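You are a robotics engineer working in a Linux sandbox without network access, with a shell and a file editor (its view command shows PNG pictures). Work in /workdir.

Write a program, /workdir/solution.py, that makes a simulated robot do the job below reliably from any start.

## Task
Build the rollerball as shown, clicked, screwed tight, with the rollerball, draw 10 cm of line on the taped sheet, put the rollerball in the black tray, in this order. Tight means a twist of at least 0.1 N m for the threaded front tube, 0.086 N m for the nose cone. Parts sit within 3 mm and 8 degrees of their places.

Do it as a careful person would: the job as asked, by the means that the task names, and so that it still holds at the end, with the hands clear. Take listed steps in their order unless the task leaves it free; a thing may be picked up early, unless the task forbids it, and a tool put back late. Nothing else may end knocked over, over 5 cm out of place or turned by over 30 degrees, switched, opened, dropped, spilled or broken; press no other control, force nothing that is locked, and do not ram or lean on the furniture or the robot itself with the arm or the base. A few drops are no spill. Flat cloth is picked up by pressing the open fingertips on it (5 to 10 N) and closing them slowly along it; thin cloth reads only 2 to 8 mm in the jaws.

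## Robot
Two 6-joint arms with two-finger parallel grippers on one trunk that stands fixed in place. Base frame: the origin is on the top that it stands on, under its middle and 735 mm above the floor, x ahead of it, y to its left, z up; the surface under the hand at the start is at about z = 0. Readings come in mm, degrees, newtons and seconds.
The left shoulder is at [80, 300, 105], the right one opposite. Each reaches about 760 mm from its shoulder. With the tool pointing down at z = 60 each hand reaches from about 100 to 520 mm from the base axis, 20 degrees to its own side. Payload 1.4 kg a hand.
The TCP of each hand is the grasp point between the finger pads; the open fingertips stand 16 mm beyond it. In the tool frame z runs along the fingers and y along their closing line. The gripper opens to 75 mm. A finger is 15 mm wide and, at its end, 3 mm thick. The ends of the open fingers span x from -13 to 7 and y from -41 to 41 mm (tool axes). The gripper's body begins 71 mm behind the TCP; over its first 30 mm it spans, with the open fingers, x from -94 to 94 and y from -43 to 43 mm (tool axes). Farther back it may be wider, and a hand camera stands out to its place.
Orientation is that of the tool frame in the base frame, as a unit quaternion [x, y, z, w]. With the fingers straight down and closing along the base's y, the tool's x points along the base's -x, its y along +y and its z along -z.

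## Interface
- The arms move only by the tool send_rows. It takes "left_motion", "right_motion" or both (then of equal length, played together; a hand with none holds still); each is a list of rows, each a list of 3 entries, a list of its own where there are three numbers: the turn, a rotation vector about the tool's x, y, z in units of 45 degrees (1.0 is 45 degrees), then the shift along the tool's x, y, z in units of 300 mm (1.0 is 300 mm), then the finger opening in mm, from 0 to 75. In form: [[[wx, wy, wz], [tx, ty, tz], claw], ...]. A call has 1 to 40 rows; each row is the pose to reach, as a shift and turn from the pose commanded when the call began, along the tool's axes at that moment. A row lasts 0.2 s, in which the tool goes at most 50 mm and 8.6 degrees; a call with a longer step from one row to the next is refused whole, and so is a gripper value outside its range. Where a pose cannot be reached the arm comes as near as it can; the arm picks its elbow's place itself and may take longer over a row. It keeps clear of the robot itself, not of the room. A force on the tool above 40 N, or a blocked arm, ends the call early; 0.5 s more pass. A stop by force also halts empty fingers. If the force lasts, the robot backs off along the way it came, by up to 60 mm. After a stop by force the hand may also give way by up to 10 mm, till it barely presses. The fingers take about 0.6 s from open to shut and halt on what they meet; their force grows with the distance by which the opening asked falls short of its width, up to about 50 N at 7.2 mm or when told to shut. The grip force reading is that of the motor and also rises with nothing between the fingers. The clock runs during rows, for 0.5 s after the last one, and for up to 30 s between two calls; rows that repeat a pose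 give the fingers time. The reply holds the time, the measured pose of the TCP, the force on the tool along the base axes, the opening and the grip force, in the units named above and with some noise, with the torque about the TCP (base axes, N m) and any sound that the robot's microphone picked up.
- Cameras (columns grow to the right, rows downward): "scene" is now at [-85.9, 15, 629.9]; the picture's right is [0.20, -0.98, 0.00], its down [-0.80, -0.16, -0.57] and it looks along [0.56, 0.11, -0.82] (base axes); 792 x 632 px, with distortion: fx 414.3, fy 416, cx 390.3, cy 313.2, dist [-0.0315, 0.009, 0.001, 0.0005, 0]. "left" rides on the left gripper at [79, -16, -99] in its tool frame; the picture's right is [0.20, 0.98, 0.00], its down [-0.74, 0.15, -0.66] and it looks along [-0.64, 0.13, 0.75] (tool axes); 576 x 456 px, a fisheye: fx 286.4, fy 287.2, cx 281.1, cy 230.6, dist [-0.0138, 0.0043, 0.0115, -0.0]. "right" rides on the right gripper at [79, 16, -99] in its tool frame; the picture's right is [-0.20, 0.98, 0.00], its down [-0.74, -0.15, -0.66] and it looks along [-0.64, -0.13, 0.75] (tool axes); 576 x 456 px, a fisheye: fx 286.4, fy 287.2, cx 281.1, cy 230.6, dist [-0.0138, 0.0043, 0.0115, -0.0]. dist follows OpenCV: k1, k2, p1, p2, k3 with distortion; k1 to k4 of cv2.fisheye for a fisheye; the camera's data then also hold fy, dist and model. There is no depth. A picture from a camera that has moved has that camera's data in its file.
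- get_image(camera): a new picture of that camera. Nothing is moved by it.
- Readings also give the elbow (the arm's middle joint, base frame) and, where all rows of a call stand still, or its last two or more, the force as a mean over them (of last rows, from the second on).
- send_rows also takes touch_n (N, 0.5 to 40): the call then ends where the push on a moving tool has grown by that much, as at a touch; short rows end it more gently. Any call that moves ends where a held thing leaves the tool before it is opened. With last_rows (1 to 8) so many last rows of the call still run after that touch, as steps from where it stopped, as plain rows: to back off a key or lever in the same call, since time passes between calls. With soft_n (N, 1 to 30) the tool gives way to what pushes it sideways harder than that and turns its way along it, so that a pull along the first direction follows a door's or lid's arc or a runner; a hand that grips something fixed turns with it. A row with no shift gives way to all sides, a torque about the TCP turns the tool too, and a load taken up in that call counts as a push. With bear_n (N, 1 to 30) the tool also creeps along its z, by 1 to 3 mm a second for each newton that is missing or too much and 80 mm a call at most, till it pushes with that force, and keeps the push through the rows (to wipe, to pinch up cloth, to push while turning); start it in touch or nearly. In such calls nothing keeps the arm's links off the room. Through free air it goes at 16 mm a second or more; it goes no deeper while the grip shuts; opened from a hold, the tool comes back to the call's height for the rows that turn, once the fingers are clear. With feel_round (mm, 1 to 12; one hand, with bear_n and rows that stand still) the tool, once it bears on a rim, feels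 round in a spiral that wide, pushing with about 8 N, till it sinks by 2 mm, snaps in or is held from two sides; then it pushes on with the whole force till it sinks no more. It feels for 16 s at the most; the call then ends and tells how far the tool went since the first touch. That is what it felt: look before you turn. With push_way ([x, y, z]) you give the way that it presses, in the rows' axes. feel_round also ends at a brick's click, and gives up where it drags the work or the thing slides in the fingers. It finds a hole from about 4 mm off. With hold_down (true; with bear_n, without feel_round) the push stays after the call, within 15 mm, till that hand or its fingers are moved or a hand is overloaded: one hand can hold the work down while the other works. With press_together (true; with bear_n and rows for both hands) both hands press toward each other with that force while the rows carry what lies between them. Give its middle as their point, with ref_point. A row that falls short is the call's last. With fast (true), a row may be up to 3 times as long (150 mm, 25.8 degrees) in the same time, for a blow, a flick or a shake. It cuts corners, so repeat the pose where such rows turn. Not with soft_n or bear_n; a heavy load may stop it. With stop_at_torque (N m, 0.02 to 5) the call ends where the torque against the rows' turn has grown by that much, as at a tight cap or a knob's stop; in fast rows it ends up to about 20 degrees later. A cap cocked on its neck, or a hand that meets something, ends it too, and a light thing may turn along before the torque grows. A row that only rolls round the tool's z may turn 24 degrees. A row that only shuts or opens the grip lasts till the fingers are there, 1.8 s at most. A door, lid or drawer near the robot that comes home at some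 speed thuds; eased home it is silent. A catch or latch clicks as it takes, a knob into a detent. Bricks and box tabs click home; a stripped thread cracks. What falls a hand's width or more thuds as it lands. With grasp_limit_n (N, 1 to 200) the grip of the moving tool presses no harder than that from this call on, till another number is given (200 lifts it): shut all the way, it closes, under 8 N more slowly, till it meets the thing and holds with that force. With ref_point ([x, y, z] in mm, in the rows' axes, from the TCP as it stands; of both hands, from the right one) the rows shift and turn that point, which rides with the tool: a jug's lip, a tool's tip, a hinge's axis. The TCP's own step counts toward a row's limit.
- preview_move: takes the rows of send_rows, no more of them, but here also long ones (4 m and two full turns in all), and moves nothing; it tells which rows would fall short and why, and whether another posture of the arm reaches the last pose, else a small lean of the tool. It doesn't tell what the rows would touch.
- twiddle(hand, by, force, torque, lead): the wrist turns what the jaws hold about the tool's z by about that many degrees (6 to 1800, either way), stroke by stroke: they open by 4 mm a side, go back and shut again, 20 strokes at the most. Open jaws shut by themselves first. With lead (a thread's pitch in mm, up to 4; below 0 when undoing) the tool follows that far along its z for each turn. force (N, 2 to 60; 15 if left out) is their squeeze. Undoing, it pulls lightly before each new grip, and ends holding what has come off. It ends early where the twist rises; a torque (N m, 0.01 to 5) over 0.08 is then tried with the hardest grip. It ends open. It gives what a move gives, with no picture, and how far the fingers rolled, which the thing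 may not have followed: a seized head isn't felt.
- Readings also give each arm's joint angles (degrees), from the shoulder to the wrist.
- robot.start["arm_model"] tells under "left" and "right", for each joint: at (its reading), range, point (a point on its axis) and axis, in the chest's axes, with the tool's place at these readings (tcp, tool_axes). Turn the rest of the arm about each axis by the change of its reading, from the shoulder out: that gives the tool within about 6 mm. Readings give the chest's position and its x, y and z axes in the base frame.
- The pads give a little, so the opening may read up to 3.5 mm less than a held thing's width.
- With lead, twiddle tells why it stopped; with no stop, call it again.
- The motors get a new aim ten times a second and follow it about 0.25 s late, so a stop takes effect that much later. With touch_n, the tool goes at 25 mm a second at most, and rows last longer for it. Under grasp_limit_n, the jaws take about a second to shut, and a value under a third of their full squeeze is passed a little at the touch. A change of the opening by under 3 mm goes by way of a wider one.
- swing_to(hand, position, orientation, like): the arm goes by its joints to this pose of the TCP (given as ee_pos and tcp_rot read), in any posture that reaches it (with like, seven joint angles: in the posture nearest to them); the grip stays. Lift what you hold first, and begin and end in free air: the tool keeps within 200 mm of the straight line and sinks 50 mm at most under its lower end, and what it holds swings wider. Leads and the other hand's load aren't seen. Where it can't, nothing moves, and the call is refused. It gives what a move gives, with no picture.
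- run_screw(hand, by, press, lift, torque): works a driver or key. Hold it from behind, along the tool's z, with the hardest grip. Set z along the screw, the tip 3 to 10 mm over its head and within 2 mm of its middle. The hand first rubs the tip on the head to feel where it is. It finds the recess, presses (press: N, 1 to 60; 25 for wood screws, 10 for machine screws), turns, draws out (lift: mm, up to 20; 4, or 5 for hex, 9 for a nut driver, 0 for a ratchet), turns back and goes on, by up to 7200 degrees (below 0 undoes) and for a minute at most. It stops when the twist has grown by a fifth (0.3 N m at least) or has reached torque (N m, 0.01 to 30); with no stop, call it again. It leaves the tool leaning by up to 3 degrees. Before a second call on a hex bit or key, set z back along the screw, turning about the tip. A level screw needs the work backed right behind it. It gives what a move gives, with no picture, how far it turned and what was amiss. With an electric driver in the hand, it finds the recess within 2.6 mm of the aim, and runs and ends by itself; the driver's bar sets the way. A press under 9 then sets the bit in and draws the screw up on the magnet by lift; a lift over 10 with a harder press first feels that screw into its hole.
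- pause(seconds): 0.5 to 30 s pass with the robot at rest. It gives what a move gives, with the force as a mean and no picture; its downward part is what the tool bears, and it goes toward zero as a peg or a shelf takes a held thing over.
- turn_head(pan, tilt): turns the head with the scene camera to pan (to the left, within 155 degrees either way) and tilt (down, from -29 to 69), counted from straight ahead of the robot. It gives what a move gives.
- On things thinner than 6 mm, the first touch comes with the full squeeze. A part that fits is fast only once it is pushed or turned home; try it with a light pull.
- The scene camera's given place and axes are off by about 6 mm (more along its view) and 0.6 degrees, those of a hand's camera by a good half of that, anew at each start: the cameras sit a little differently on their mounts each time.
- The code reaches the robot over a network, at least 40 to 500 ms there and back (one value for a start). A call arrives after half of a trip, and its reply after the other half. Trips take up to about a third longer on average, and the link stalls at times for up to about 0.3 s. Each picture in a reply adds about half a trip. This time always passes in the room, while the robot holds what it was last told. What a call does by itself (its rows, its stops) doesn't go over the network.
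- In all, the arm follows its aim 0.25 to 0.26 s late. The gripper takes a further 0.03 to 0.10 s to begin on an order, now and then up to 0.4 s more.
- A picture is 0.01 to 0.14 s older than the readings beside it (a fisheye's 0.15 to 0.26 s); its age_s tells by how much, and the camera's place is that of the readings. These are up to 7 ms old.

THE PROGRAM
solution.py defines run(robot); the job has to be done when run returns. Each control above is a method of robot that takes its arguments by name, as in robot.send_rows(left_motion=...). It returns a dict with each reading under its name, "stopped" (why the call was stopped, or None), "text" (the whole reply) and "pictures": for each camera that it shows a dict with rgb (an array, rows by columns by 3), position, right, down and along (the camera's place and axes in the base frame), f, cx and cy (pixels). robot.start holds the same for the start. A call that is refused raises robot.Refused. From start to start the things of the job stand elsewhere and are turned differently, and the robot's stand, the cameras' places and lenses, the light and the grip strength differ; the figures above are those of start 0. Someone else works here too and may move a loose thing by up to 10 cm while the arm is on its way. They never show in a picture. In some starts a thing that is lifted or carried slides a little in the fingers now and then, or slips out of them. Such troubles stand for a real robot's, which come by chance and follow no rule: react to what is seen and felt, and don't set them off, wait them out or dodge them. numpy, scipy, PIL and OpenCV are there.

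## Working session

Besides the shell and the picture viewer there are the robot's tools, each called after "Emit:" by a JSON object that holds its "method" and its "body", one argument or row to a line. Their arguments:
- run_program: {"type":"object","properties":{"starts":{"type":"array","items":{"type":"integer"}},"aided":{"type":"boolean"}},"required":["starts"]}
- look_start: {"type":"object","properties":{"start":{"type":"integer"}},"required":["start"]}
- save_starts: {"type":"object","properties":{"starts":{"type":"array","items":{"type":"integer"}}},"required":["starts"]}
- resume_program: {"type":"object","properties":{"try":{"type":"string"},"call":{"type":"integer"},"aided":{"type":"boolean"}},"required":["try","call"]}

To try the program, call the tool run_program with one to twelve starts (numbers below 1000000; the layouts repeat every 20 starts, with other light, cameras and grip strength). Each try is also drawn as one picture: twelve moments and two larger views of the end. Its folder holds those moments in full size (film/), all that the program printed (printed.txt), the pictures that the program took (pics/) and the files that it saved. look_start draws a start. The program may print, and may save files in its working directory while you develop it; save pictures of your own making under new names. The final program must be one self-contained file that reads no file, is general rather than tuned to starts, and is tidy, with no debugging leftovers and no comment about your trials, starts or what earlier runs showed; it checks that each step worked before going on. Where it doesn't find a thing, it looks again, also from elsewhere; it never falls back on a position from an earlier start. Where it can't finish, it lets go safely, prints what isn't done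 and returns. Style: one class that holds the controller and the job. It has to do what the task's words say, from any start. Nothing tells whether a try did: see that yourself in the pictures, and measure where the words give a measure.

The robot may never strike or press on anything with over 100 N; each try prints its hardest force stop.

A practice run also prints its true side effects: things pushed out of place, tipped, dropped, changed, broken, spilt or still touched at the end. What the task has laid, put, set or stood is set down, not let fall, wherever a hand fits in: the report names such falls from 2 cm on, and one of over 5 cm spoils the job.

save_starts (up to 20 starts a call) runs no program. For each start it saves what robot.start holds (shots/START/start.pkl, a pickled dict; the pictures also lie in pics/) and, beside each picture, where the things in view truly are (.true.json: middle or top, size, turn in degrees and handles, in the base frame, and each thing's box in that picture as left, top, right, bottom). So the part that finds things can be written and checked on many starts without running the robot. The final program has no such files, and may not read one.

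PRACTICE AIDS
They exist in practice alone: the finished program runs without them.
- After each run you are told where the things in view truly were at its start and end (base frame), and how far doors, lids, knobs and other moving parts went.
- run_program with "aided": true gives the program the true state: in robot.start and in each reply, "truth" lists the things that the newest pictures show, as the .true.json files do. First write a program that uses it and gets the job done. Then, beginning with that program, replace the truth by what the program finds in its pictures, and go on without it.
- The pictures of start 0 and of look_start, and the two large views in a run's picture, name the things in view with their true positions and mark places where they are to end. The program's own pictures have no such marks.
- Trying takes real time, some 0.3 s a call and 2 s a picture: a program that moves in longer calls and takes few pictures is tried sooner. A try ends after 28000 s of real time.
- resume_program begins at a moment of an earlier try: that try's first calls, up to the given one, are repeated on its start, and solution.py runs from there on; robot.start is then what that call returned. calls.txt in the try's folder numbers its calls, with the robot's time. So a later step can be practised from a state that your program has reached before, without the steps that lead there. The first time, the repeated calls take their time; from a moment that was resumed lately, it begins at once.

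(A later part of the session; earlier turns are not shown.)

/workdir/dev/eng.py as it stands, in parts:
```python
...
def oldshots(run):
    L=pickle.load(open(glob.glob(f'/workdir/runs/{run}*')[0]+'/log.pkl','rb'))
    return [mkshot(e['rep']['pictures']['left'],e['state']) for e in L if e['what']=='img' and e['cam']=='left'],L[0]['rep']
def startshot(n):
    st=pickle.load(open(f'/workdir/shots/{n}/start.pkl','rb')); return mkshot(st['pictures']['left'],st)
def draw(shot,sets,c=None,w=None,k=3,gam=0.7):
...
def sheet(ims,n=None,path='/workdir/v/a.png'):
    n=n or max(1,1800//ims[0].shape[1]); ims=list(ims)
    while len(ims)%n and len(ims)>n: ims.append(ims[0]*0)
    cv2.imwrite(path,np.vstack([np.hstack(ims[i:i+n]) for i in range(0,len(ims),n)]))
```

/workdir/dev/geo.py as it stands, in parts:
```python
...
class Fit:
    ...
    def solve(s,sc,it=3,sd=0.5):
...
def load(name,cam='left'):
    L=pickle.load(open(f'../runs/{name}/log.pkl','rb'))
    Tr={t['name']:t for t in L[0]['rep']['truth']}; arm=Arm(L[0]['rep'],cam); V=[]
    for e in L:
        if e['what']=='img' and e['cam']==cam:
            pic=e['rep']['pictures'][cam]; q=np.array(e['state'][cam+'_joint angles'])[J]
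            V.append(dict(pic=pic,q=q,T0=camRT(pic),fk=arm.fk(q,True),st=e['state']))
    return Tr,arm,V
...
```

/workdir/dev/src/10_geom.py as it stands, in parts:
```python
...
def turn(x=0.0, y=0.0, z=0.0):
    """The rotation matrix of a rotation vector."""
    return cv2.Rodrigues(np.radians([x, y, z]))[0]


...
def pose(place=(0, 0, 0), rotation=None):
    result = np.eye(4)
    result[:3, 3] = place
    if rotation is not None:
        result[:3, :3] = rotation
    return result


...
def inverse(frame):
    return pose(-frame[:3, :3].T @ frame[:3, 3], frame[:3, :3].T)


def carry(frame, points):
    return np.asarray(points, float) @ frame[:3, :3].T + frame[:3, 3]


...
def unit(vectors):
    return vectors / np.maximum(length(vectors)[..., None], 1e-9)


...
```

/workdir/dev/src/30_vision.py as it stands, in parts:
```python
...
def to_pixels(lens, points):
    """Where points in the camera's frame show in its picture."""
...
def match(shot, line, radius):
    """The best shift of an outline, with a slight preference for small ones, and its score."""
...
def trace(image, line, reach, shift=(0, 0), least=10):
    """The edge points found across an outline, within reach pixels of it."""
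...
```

View /workdir/start0/pics/000_scene.png

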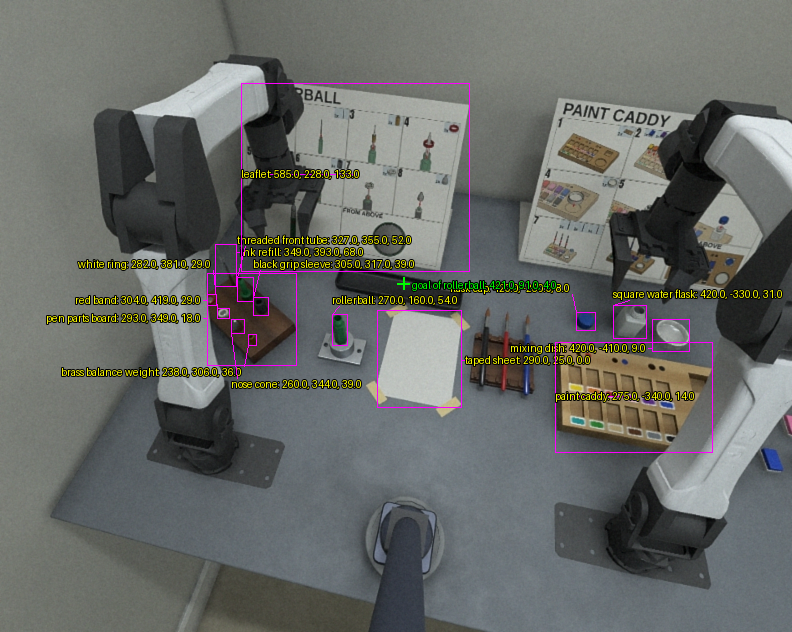

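View /workdir/start0/pics/000_left.png

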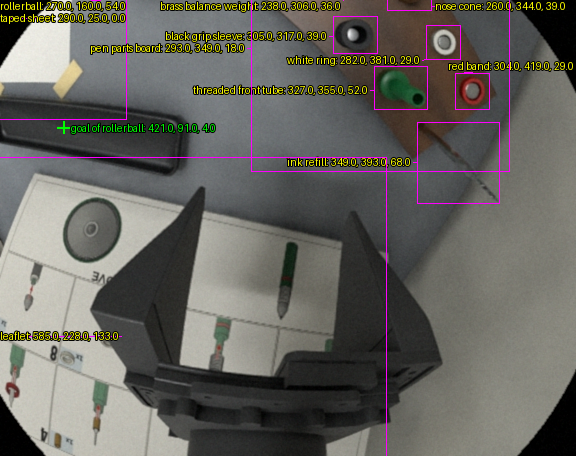

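```bash
cd /workdir/dev; cat x1.py | head -40; for r in 005_start17 007 008 009 010 011 012 013 014 015 016 017 018; do python3 - <<EOF
import pickle,glob
L=pickle.load(open(glob.glob('/workdir/runs/$r*')[0]+'/log.pkl','rb'))
print('$r',[ (e.get('tag'),e['cam'][0]) for e in L if e['what']=='img'])
EOF
done; cat /workdir/shots/17/pics/000_scene.true.json | head -c 5000
```

```text
def run(robot):
    b=Lab(robot,17)
    b.go([340,-250,200], ry(-35)@DOWN, h='right')
    b.go([300,-100,220], rz(60)@ry(-50)@DOWN, h='right')
    b.go([240,-10,170], rz(80)@ry(-65)@DOWN, h='right')
    p=P(b,'refill'); R=Rt(p,15)
    b.go([330,330,190],R,gap=30); b.go(p+Z*165,R); b.go(p+Z*95,R,n=4); b.show('at')
    b.img()
    b.rel([0,0,0],gap=0,hold=2,grasp_limit_n=20); b.show('grip'); b.img(names=['refill'])
    b.go(p+Z*125,R,step=10); b.show('up'); b.img(names=['refill'])
    b.go(p+Z*195,R); R=Rt(B,15); b.go(B+Z*195,R,n=4); b.show('over'); b.img(names=['refill']); b.img('right',names=['refill'])
    b.rel([0,0,-30],touch_n=6); b.show('in');b.img(names=['refill']); b.img('right',names=['refill'])
    b.rel([0,0,-70],touch_n=6); b.show('in2');b.img(names=['refill']); b.img('right',names=['refill'])
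    b.save()
005_start17 [(None, 'l'), (None, 'l'), (None, 'l'), (None, 'l'), (None, 'l'), (None, 'l'), (None, 'l'), (None, 'l'), (None, 'l'), (None, 'l'), (None, 'l'), (None, 'l'), (None, 'l'), (None, 'l'), (None, 'l'), (None, 'l'), (None, 'l'), (None, 'l'), (None, 'l'), (None, 'l'), (None, 'l'), (None, 'r'), (None, 'r')]
007 [(None, 'l'), (None, 'l'), (None, 'l'), (None, 'l'), (None, 'r'), (None, 'l'), (None, 'r'), (None, 'l'), (None, 'r')]
008 [(None, 'l'), (None, 'r'), ('at', 'l'), ('up', 'l'), ('over', 'l'), ('over', 'r'), (None, 'l'), (None, 'r'), (None, 'l'), (None, 'r')]
009 [(None, 'l'), (None, 'l'), (None, 'r'), ('at', 'l'), ('up', 'l'), ('over', 'l'), ('over', 'r'), (None, 'l'), (None, 'r'), (None, 'l'), (None, 'r')]
010 [(None, 'l'), ('at', 'l'), ('up', 'l'), ('over', 'l'), ('over', 'r'), (None, 'l'), (None, 'r'), (None, 'l'), (None, 'r'), (None, 'l'), (None, 'l'), (None, 'l'), (None, 'r')]
011 [(None, 'l'), (None, 'l'), (None, 'l'), (None, 'l'), ('at', 'l'), ('up', 'l'), ('over', 'l'), ('over', 'r'), (None, 'l'), (None, 'r'), (None, 'l'), (None, 'r')]
012 [(None, 'l'), (None, 'l'), ('at', 'l'), ('up', 'l'), ('over', 'l'), ('over', 'r'), (None, 'l'), (None, 'r'), (None, 'l'), (None, 'r'), (None, 'l'), ('at', 'l'), ('up', 'l'), ('over', 'l'), ('over', 'r'), (None, 'l'), (None, 'r'), (None, 'l'), (None, 'r')]
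013 [(None, 'l'), (None, 'l'), (None, 'r')]
014 [(None, 'l'), (None, 'l'), (None, 'l'), ('at', 'l'), ('up', 'l'), ('over', 'l'), ('over', 'r'), (None, 'l'), (None, 'r'), (None, 'l'), (None, 'r'), (None, 'l'), (None, 'l'), (None, 'l'), (None, 'l'), (None, 'l'), (None, 'l'), (None, 'l'), (None, 'r')]
015 [(None, 'l'), (None, 'l'), (None, 'l'), (None, 'l'), (None, 'l'), (None, 'l'), (None, 'l'), (None, 'l'), (None, 'l'), (None, 'l'), (None, 'l'), (None, 'l'), (None, 'l'), (None, 'l'), (None, 'l'), (None, 'l')]
016 [(None, 'l'), (None, 'l'), (None, 'l'), (None, 'l'), (None, 'l'), (None, 'l'), (None, 'l'), (None, 'l'), (None, 'l'), (None, 'l'), (None, 'l'), (None, 'l'), (None, 'l'), (None, 'l')]
017 [(None, 'l'), (None, 'l'), (None, 'l'), (None, 'l'), (None, 'l'), (None, 'l'), (None, 'l'), (None, 'l'), (None, 'l'), (None, 'l'), (None, 'l'), (None, 's')]
018 [(None, 'l'), (None, 'l'), (None, 'l')]
{"time_s": 0.0, "things": [{"name": "brass balance weight", "centre": [296.0, 263.0, 36.0], "size": [10.0, 10.0, 20.0], "yaw": -88.0, "tilt": 0, "foot_top_z": [26.0, 46.0], "box": [299, 353, 305, 362]}, {"name": "red band", "centre": [292.0, 395.0, 29.0], "size": [21.0, 21.0, 6.0], "yaw": -88.0, "tilt": 0, "foot_top_z": [26.0, 32.0], "box": [238, 346, 249, 355]}, {"name": "black grip sleeve", "centre": [347.0, 309.0, 39.0], "size": [20.0, 20.0, 26.0], "yaw": -88.0, "tilt": 0, "foot_top_z": [26.0, 52.0], "box": [285, 328, 296, 341]}, {"name": "white ring", "centre": [294.0, 351.0, 29.0], "size": [18.0, 18.0, 5.0], "yaw": -88.0, "tilt": 0, "foot_top_z": [26.0, 31.0], "box": [258, 349, 267, 358]}, {"name": "ink refill", "centre": [344.0, 397.0, 68.0], "size": [6.0, 6.0, 125.0], "yaw": -88.0, "tilt": 0, "foot_top_z": [5.0, 130.0], "box": [239, 301, 256, 334]}, {"name": "threaded front tube",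 "centre": [346.0, 353.0, 52.0], "size": [21.0, 21.0, 51.0], "yaw": -88.0, "tilt": 0, "foot_top_z": [26.0, 77.0], "box": [264, 319, 277, 339]}, {"name": "nose cone", "centre": [295.0, 307.0, 39.0], "size": [18.0, 18.0, 25.0], "yaw": -88.0, "tilt": 0, "foot_top_z": [26.0, 51.0], "box": [277, 349, 287, 360]}, {"name": "rollerball", "centre": [270.0, 160.0, 54.0], "size": [18.0, 21.0, 91.0], "yaw": -90.0, "tilt": 0, "foot_top_z": [8.0, 99.0], "box": [339, 356, 352, 382]}, {"name": "taped sheet", "centre": [290.0, 25.0, 0.0], "corners": [[202.0, 87.0, 0.0], [202.0, -37.0, 0.0], [378.0, -37.0, 0.0], [378.0, 87.0, 0.0]], "top_z": 0.0, "own_corners": [[202.0, 87.0, 0.0], [202.0, -37.0, 0.0], [378.0, -37.0, 0.0], [378.0, 87.0, 0.0]], "lies_open": 1.0, "box": [377, 351, 447, 434]}, {"name": "tray", "top": [425.0, 72.0, 4.0], "size": [239.0, 49.0], "yaw": -83.0}, {"name": "square water flask", "centre": [420.0, -330.0, 31.0], "size": [34.0, 34.0, 62.0], "yaw": -90.0, "tilt": 0, "foot_top_z": [0.0, 62.0], "box": [575, 345, 602, 373]}, {"name": "flask cap", "centre": [420.0, -260.0, 8.0], "size": [29.0, 29.0, 15.0], "yaw": -90.0, "tilt": 0, "foot_top_z": [0.0, 15.0], "box": [544, 351, 560, 366]}, {"name": "pen parts board", "centre": [320.0, 330.0, 18.0], "size": [170.0, 95.0, 36.0], "yaw": -88.0, "tilt": 0, "foot_top_z": [0.0, 36.0], "box": [233, 325, 323, 376]}, {"name": "mixing dish", "centre": [420.0, -410.0, 9.0], "size": [56.0, 56.0, 18.0], "yaw": -90.0, "tilt": 0, "foot_top_z": [0.0, 18.0], "box": [608, 357, 640, 383]}, {"name": "paint caddy", "centre": [275.0, -340.0, 14.0], "size": [270.0, 150.0, 28.0], "yaw": -90.0, "tilt": 0, "foot_top_z": [0.0, 28.0], "box": [527, 376, 662, 473]}, {"name": "medium blue brush", "centre": [323.0, -152.0, 18.0], "size": [9.0, 9.0, 160.0], "yaw":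 -90.0, "tilt": 90, "foot_top_z": [13.0, 24.0], "box": [502, 354, 508, 424]}]}
```

```bash
cd /workdir/dev; cat > f4.py <<'EOF'
from eng import *
ims=[]
for run,idx in (('007',[0,1,3]),('008',[1,2,3]),('009',[2,3,4]),('010',[1,2,3]),('011',[4,5,6]),('012',[2,3,4]),('014',[3,4,5])):
    S,_=oldshots(run)
    for i in idx: ims.append(draw(S[i],[],(281,170),130,1.15))
sheet(ims,6)
EOF
python3 f4.py
```

```text
(no output)
```

View /workdir/v/a.png

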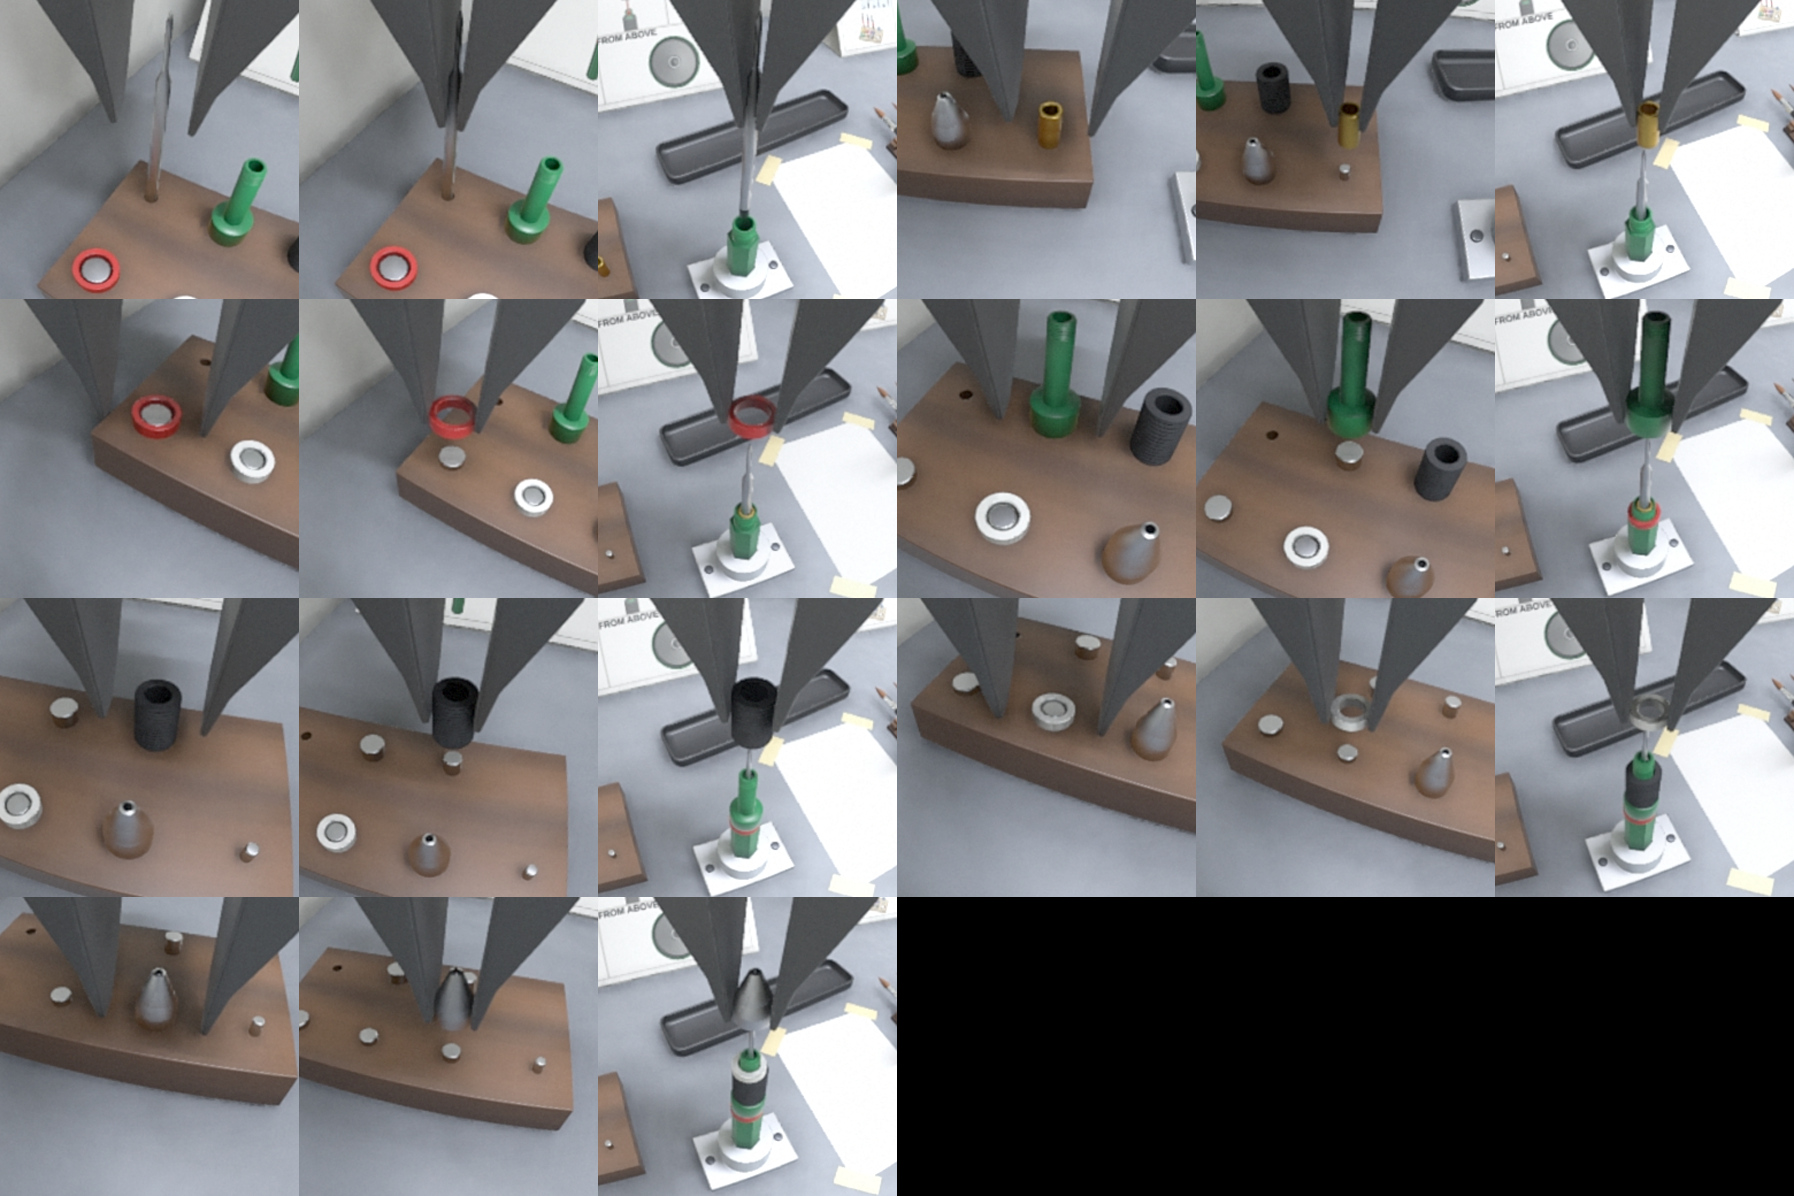

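```bash
cd /workdir/dev; cat f1.py; echo ------; cat f2.py; echo ------; cat f3.py; echo -----; cat e4.py | head -60
```

```text
from geo import *
ims=[]
for run in ('005_start17','005_start0'):
    Tr,arm,V=load(run); x,sl=pickle.load(open(run+'.fit','rb')); m=x[sl['mount']]
    v=V[0]; pic=v['pic']; st=v['st']; p=np.array(st['left_ee_pos']); R=Rot.from_quat(st['left_tcp_rot']).as_matrix()
    c=R.T@(v['T0'][0]-p)+m[:3]; Rc=ex(m[3:])@R.T@v['T0'][1]; print(m,c,rv(Rc),st['left_finger_gap'])
    X,Zz=np.meshgrid(np.arange(-70,20,.2),np.arange(-75,25,.2))
    for s in (-1,1):
        P=np.stack([X,0*X+s*37.5,Zz],-1); uv=projc(pic,(P-c)@Rc).astype(np.float32)
        im=cv2.remap(pic['rgb'][...,::-1],uv[...,0],uv[...,1],cv2.INTER_CUBIC); im=(255*(im/255.)**0.6).astype(np.uint8)
        for a in range(0,500,50): im[a+25-0,::3]=(0,255,255); im[::3,min(a,449)]=(0,255,255)
        im[375,:]=(0,0,255); im[:,350]=(0,0,255)
        ims.append(im)
cv2.imwrite('../v/a.png',np.hstack(ims))
------
from geo import *
import glob
Tr,arm,_=load('005_start17'); x,sl=pickle.load(open('005_start17.fit','rb')); p={k:x[v] for k,v in sl.items() if k!='free'}
def views(run):
    V=[]
    for e in pickle.load(open(glob.glob(f'../runs/{run}*')[0]+'/log.pkl','rb')):
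        if e['what']=='img':
            if e['cam']!='left': V.append(None); continue
            pic=e['rep']['pictures']['left']; q=np.array(e['state']['left_joint angles'])[J]
            V.append(dict(pic=pic,q=q,T0=camRT(pic),fk=arm.fk(q,True),st=e['state']))
    return V
def plane(v,c,w,z0,z1,k=10):
    T=pose(p,0,v); c=np.array(c,float); d=c-T[0]; d[2]=0; d/=np.linalg.norm(d); s=np.cross(d,Z)
    a,b=np.meshgrid(np.arange(-w,w,1/k),np.arange(z1,z0,-1/k)); uv=proj(v['pic'],c+a[...,None]*s+b[...,None]*Z,T).astype(np.float32)
    im=cv2.remap(v['pic']['rgb'][...,::-1],uv[...,0],uv[...,1],cv2.INTER_LANCZOS4); im=(255*(im/255.)**0.65).astype(np.uint8)
    for z in range(-10,200,10):
        r=int((z1-z)*k)
        if 0<=r<len(im): im[r,::6]=(0,255,255); cv2.putText(im,str(z),(0,r),0,.4,(0,255,255))
    for u in (-10,-5,0,5,10): im[::6,int((u+w)*k)]=(0,255,255)
    return im
if __name__=='__main__':
    A=views('010'); C=views('012'); D=views('008'); E=views('007'); F=views('011')
    ims=[plane(A[1],[345.3,353.3,26],15,-14,60),plane(A[1],[347,309,26],15,-14,60),plane(C[11],[295,307.5,26],15,-14,60),plane(D[2],[296.5,263.3,26],15,-14,60),plane(A[1],[293.5,351.5,26],15,-14,60),plane(E[2],[344,398.5,34],15,-14,60)]
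    G=views('009')
    im2=[plane(G[0],[270,160,0],15,90,170),plane(G[0],[270,160,0],15,30,110),plane(A[11],[270,160,0],15,70,150),plane(C[4],[270,160,0],15,90,170),plane(views('017')[5],[270,160,0],15,90,170),plane(G[3],[292,395,26],15,-20,60)]
    cv2.imwrite('../v/a.png',np.vstack([np.hstack(ims),np.hstack(im2)]))
------
from eng import *
from scipy.optimize import least_squares
S17=oldshots('005_start17')[0][:5]; S0=oldshots('005_start0')[0][:5]
print([s.mount[:3,3] for s in S17+S0])
M=S17[0].mount; M=pose(M[:3,3]+[-0.83,2.57,-0.24],M[:3,:3])
for side,px in ((-1,[(198,175),(171,206),(85,279)]),(1,[(357,203),(380,240),(434,312)])):
    for u in px:
        d=M[:3,:3]@to_rays(S17[0].lens,np.array(u)); c=M[:3,3]; n=np.array([1,0,.15]); t=(8-c@n)/(d@n); P=c+t*d; print(side,P-[0,side*37.5,0])
sheet([draw(s,[],(281,270),(400,240),2) for s in (S17[0],S17[2],S0[0],S0[2])],2)
-----
def run(robot):
    b = Bot(robot)
    b.goto([380,298,165], ry(-15)@DOWN)
    b.goto([300,420,230], rz(55)@ry(-50)@DOWN)
    for g in (75,50,30,15,2):
        b.rel([0,0,0], gap=g, hold=3); b.img()
    b.goto([300,250,200], rz(-10)@ry(-20)@DOWN, gap=75)
    b.goto([290,40,140], rz(-48)@DOWN)
    b.goto([290,40,100], rz(-48-105)@DOWN, hold=2); b.img()
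    for k in range(6):
        b.rel([0,0,0], rz(35), hold=2); b.img()
    b.goto([270,160,150], rz(-30)@DOWN)
    for xy,z,tilt,yaw in (([290,160],135,0,-30),([270,160],130,20,-30),([250,165],120,35,-30),([275,160],125,5,30),([275,155],125,5,-90),([280,130],130,10,-30),([300,100],110,0,-40),([340,130],90,0,-10),([330,170],150,0,0)):
        b.goto([*xy,z], rz(yaw)@ry(-tilt)@DOWN, hold=2); b.img()
    b.goto([270,160,150], rz(0)@DOWN, gap=20)
    b.goto([340,-250,200], ry(-35)@DOWN, h='right')
    b.goto([300,-100,220], rz(60)@ry(-50)@DOWN, h='right')
    b.goto([275,20,200], rz(90)@ry(-60)@DOWN, h='right'); b.img('right')
    b.goto([275,90,170], rz(90)@ry(-55)@DOWN, h='right'); b.img('right')
    b.save()
```

```bash
cd /workdir/dev; cat > f5.py <<'EOF'
from eng import *
S17=oldshots('005_start17')[0][:5]; S0=oldshots('005_start0')[0][:5]
print([s.gap for s in S17+S0])
sheet([draw(s,[],(281,260),(400,220),2.2,0.55) for s in (S17[0],S17[1],S17[2],S17[3],S17[4],S0[0])],2)
EOF
python3 f5.py
```

```text
[75.1, 50.0, 30.0, 15.1, 1.9, 75.0, 50.1, 30.0, 15.1, 2.0]
```

View /workdir/v/a.png

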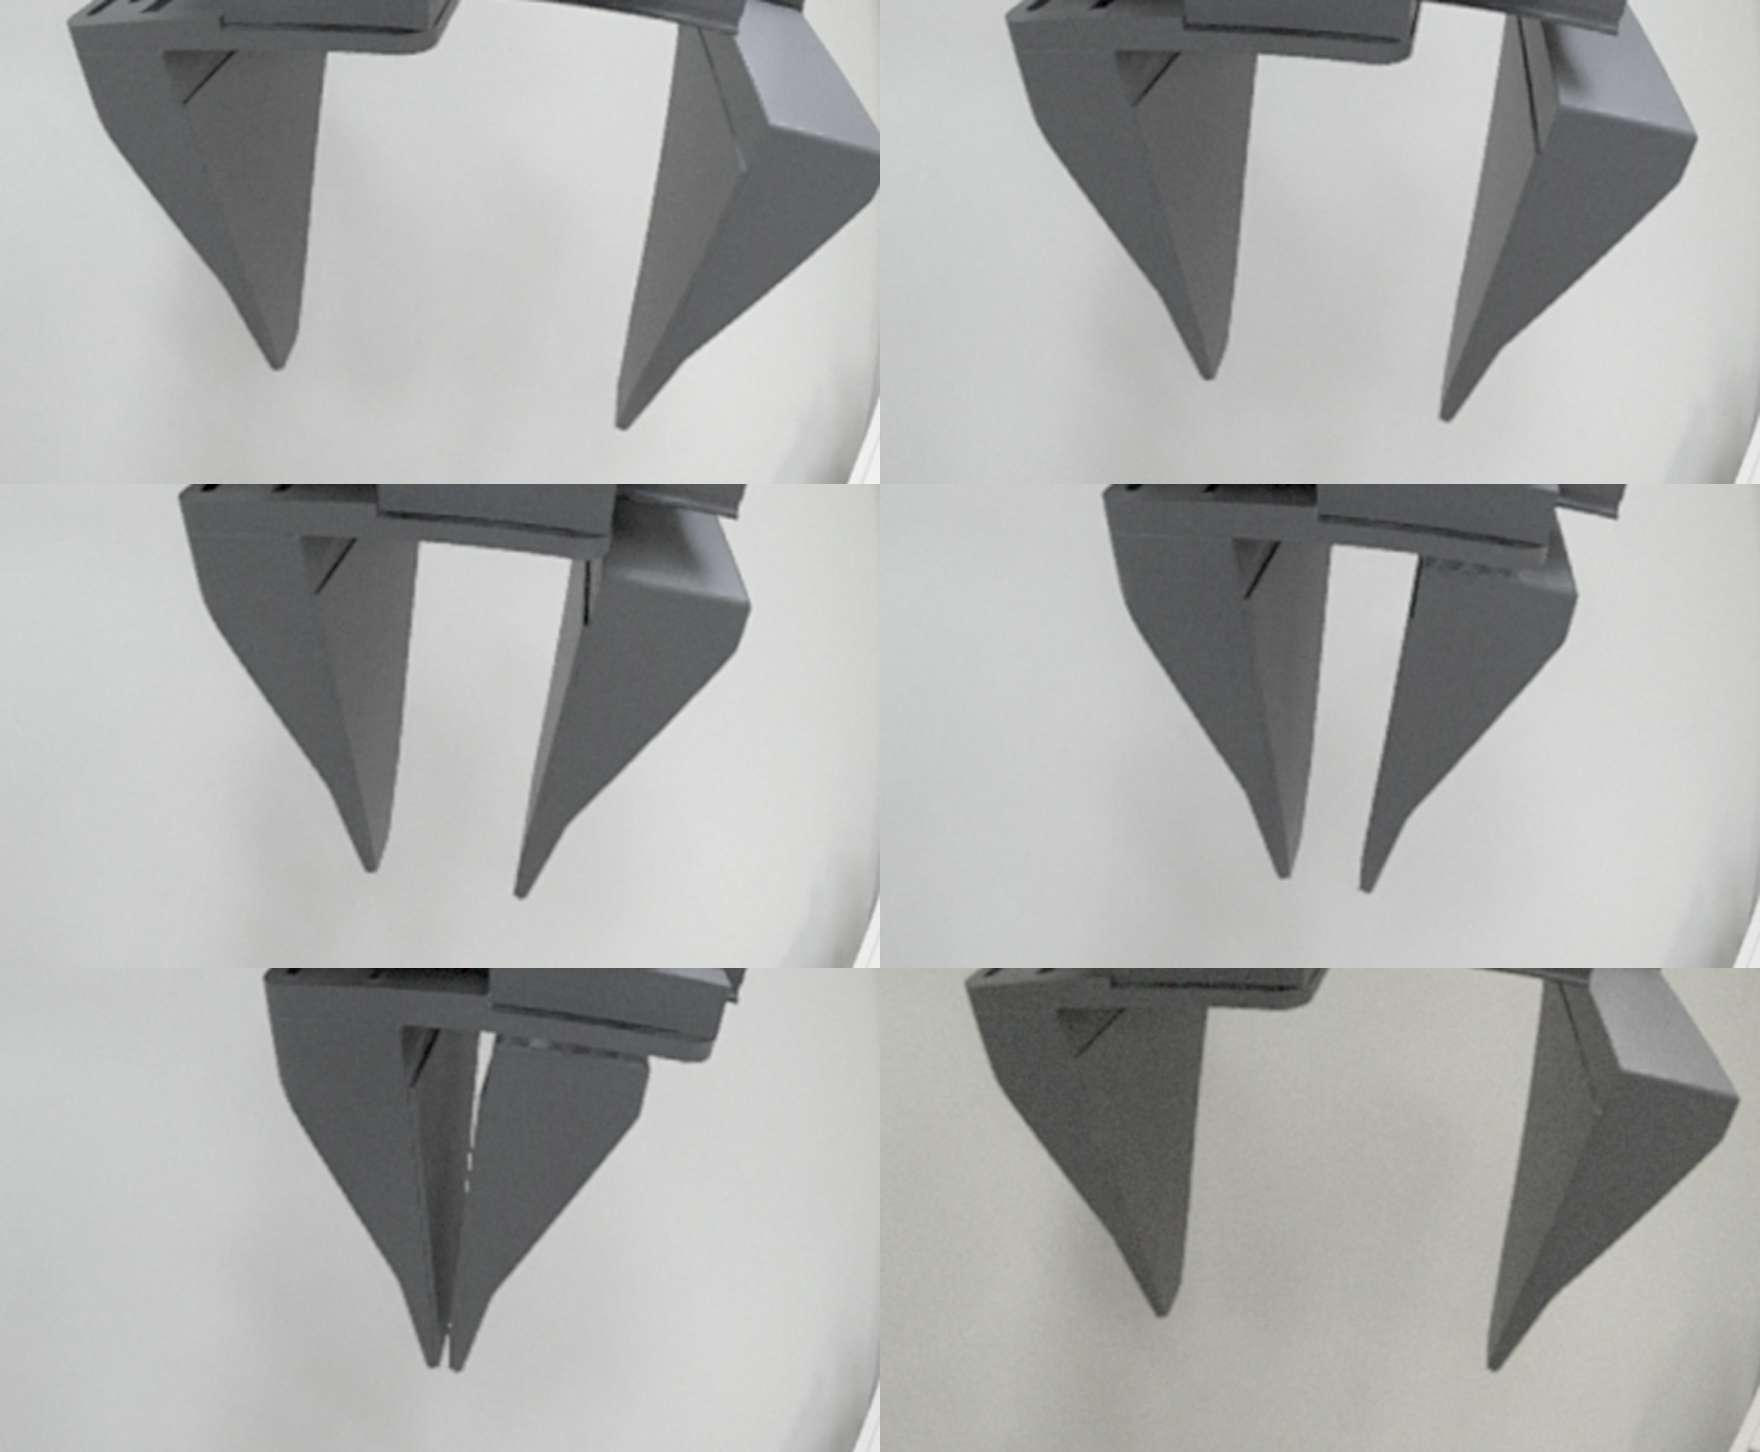

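```bash
cd /workdir/dev; cat > f6.py <<'EOF'
from eng import *
from scipy.optimize import least_squares
from scipy.sparse import lil_matrix
G={'17':oldshots('005_start17')[0][:4],'0':oldshots('005_start0')[0][:4]}
for d in sorted(os.listdir('../shots'),key=int):
    if d not in G: G[d]=[startshot(int(d))]
# vertices: x, outward, z
V=np.array([[5.9,1.7,14.5],[10.7,3.4,-17.7],[16.4,11.3,-56.2],[-6.5,0,15],[-19,0,0],[-46,0,-37],
            [5.8,1.6,14.4],[10.6,4.8,-17.2],[17.1,17.2,-60.8],[-6.5,0,15],[-19,0,0],[-46,0,-37],[5.8,0,15],[5.8,0,15]],float)
SEG=[(1,0,1),(1,1,2),(1,3,4),(1,4,5),(-1,6,7),(-1,7,8),(-1,9,10),(-1,10,11)]
def pts(V,gap,idx=None):
    out=[]
    for s,a,b in SEG:
        if s<0 and a>=9 and gap<45: continue
        n=10 if a in(3,9) else 20
        t=np.linspace(.12,.88,n)[:,None]; A=V[a]*[1,s,1]+[0,s*gap/2,0]; B=V[b]*[1,s,1]+[0,s*gap/2,0]
        out.append(np.hstack([A+t*(B-A),np.tile(unit(B-A),(n,1))]))
    for s,a in((1,0),(-1,6)):
        out.append(np.array([[V[12][0],s*(gap/2+y),V[12][2],0,1,0] for y in (.7,.9,1.1)]))
    return np.vstack(out)
def line(sh,m,V):
    F=inverse(pose(sh.mount[:3,3]+m[:3],turn(*m[3:])@sh.mount[:3,:3])); E=pts(V,sh.gap)
    px=to_pixels(sh.lens,carry(F,E[:,:3])); al=unit(to_pixels(sh.lens,carry(F,E[:,:3]+.1*E[:,3:]))-px)
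    return Record(points=np.arange(len(E)),pixels=px,normals=al[:,::-1]*[1,-1])
M={k:np.zeros(6) for k in G}
def fit(keys,reach,freeV,tol,coarse=False):
    global V
    Fd={}
    for k in keys:
        Fd[k]=[]
        for sh in G[k]:
            l=line(sh,M[k],V); s=match(sh,l,25)[0] if coarse else (0,0); sh.maps=None
            Fd[k].append(trace(sh.image,l,reach,s))
    V0=V.copy()
    def res(k,m,V):
        return np.concatenate([((line(sh,m,V).pixels[f.points]-f.pixels)*f.normals).sum(1) for sh,f in zip(G[k],Fd[k])])
    nv=V.size
    for it in range(4):
        N=np.zeros((nv+6*len(keys),)*2); g=np.zeros(len(N)); rr=[]
        sv=np.ones_like(V)*(1.5 if freeV else 1e-3); sv[[3,4,5,9,10,11],1]=1e-3; sv[12]=(1e-3,1e-3,1.5 if freeV else 1e-3)
        N[:nv,:nv]+=np.diag(sv.ravel()**-2); g[:nv]+=(V-V0).ravel()*sv.ravel()**-2
        for i,k in enumerate(keys):
            r=res(k,M[k],V); Jm=[(res(k,M[k]+e*1e-3,V)-r)*1e3 for e in np.eye(6)]
            Jv=[(res(k,M[k],V+e.reshape(V.shape)*1e-3)-r)*1e3 if freeV else r*0 for e in np.eye(nv)]
            Jx=np.array(Jv+Jm); w=1/(1+(r/tol)**2)/0.5**2; ix=np.r_[np.arange(nv),nv+6*i+np.arange(6)]
            N[np.ix_(ix,ix)]+=(Jx*w)@Jx.T; g[ix]+=(Jx*w)@r; sm=np.array([2.5]*3+[.3]*3)
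            N[ix[nv:],ix[nv:]]+=sm**-2; g[ix[nv:]]+=M[k]*sm**-2; rr.append(np.median(np.abs(r)))
        d=-np.linalg.solve(N,g); V=V+d[:nv].reshape(V.shape)
        for i,k in enumerate(keys): M[k]=M[k]+d[nv+6*i:nv+6*i+6]
    print(reach,np.round(rr,2)[:12],np.mean(rr))
fit(list(G),8,False,4,True); fit(['17','0'],6,True,2); fit(['17','0'],3,True,1)
fit(list(G),5,False,2,True); fit(list(G),3,True,1); fit(list(G),2,True,.5); fit(list(G),2,True,.5)
print(V); A=np.array(list(M.values())); print(A[:12]); print(A.mean(0),A.std(0))
pickle.dump((V,M),open('fingers.pkl','wb'))
sheet([draw(s,[(line(s,M[k],V).pixels,(0,0,255))],(281,260),(400,220),2.2,0.55) for k,s in (('17',G['17'][0]),('17',G['17'][3]),('0',G['0'][2]),('3',G['3'][0]),('7',G['7'][0]),('19',G['19'][0]))],2)
EOF
time python3 f6.py
```

```text
8 [0.88 1.19 0.25 0.25 0.3  0.26 0.27 0.25 0.24 0.44 0.61 0.35] 0.36879611900992176
6 [0.23 0.15] 0.18845887726001065
3 [0.29 0.14] 0.21738434938061268
5 [0.3  0.15 0.16 0.18 0.17 0.17 0.12 0.23 0.17 0.14 0.09 0.15] 0.1805343201139282
3 [0.32 0.14 0.11 0.09 0.09 0.08 0.07 0.1  0.09 0.07 0.05 0.1 ] 0.09685435369176429
2 [0.3  0.13 0.11 0.07 0.07 0.07 0.07 0.1  0.09 0.07 0.05 0.09] 0.08952712757957262
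2 [0.31 0.13 0.11 0.08 0.07 0.07 0.07 0.11 0.09 0.07 0.05 0.1 ] 0.0892151510687248
[[  7.44   2.15  14.6 ]
 [  7.66   6.8  -12.66]
 [  8.12  24.01 -55.48]
 [ -5.08  -0.    13.72]
 [-16.48   0.     0.95]
 [-43.88   0.   -37.72]
 [  5.75   2.83  15.39]
 [  6.02   7.43 -11.39]
 [  6.12  27.72 -60.48]
 [ -6.31  -0.    14.64]
 [-17.34   0.     2.35]
 [-39.27   0.   -41.84]
 [  5.8    0.    15.86]
 [  5.8    0.    15.  ]]
[[ 0.13  3.32 -1.06  0.04  0.1   0.04]
 [ 6.57 -0.18 -1.7  -0.25  0.16  0.22]
 [-0.62  5.99  2.6   0.29 -0.32  0.01]
 [-0.48 -1.19  1.56  0.04  0.12  0.11]
 [-2.68  0.19 -0.51 -0.33  0.06  0.05]
 [ 0.38 -0.05 -0.86 -0.16  0.07  0.08]
 [-2.84  0.53 -1.97  0.21 -0.27  0.2 ]
 [ 3.82 -0.02 -2.46 -0.45 -0.   -0.25]
 [-4.5   0.79  0.83  0.71  0.03 -0.1 ]
 [-4.06 -2.07  1.89 -0.21 -0.35 -0.12]
 [-0.08  2.97 -1.44 -0.17 -0.43 -0.27]
 [ 1.97  2.84 -5.15 -0.05  0.34 -0.17]]
[ 0.02  0.35 -0.07 -0.   -0.   -0.04] [3.33 2.22 3.18 0.21 0.19 0.18]
real	0m14.629s
user	0m16.961s
sys	0m1.034s
```

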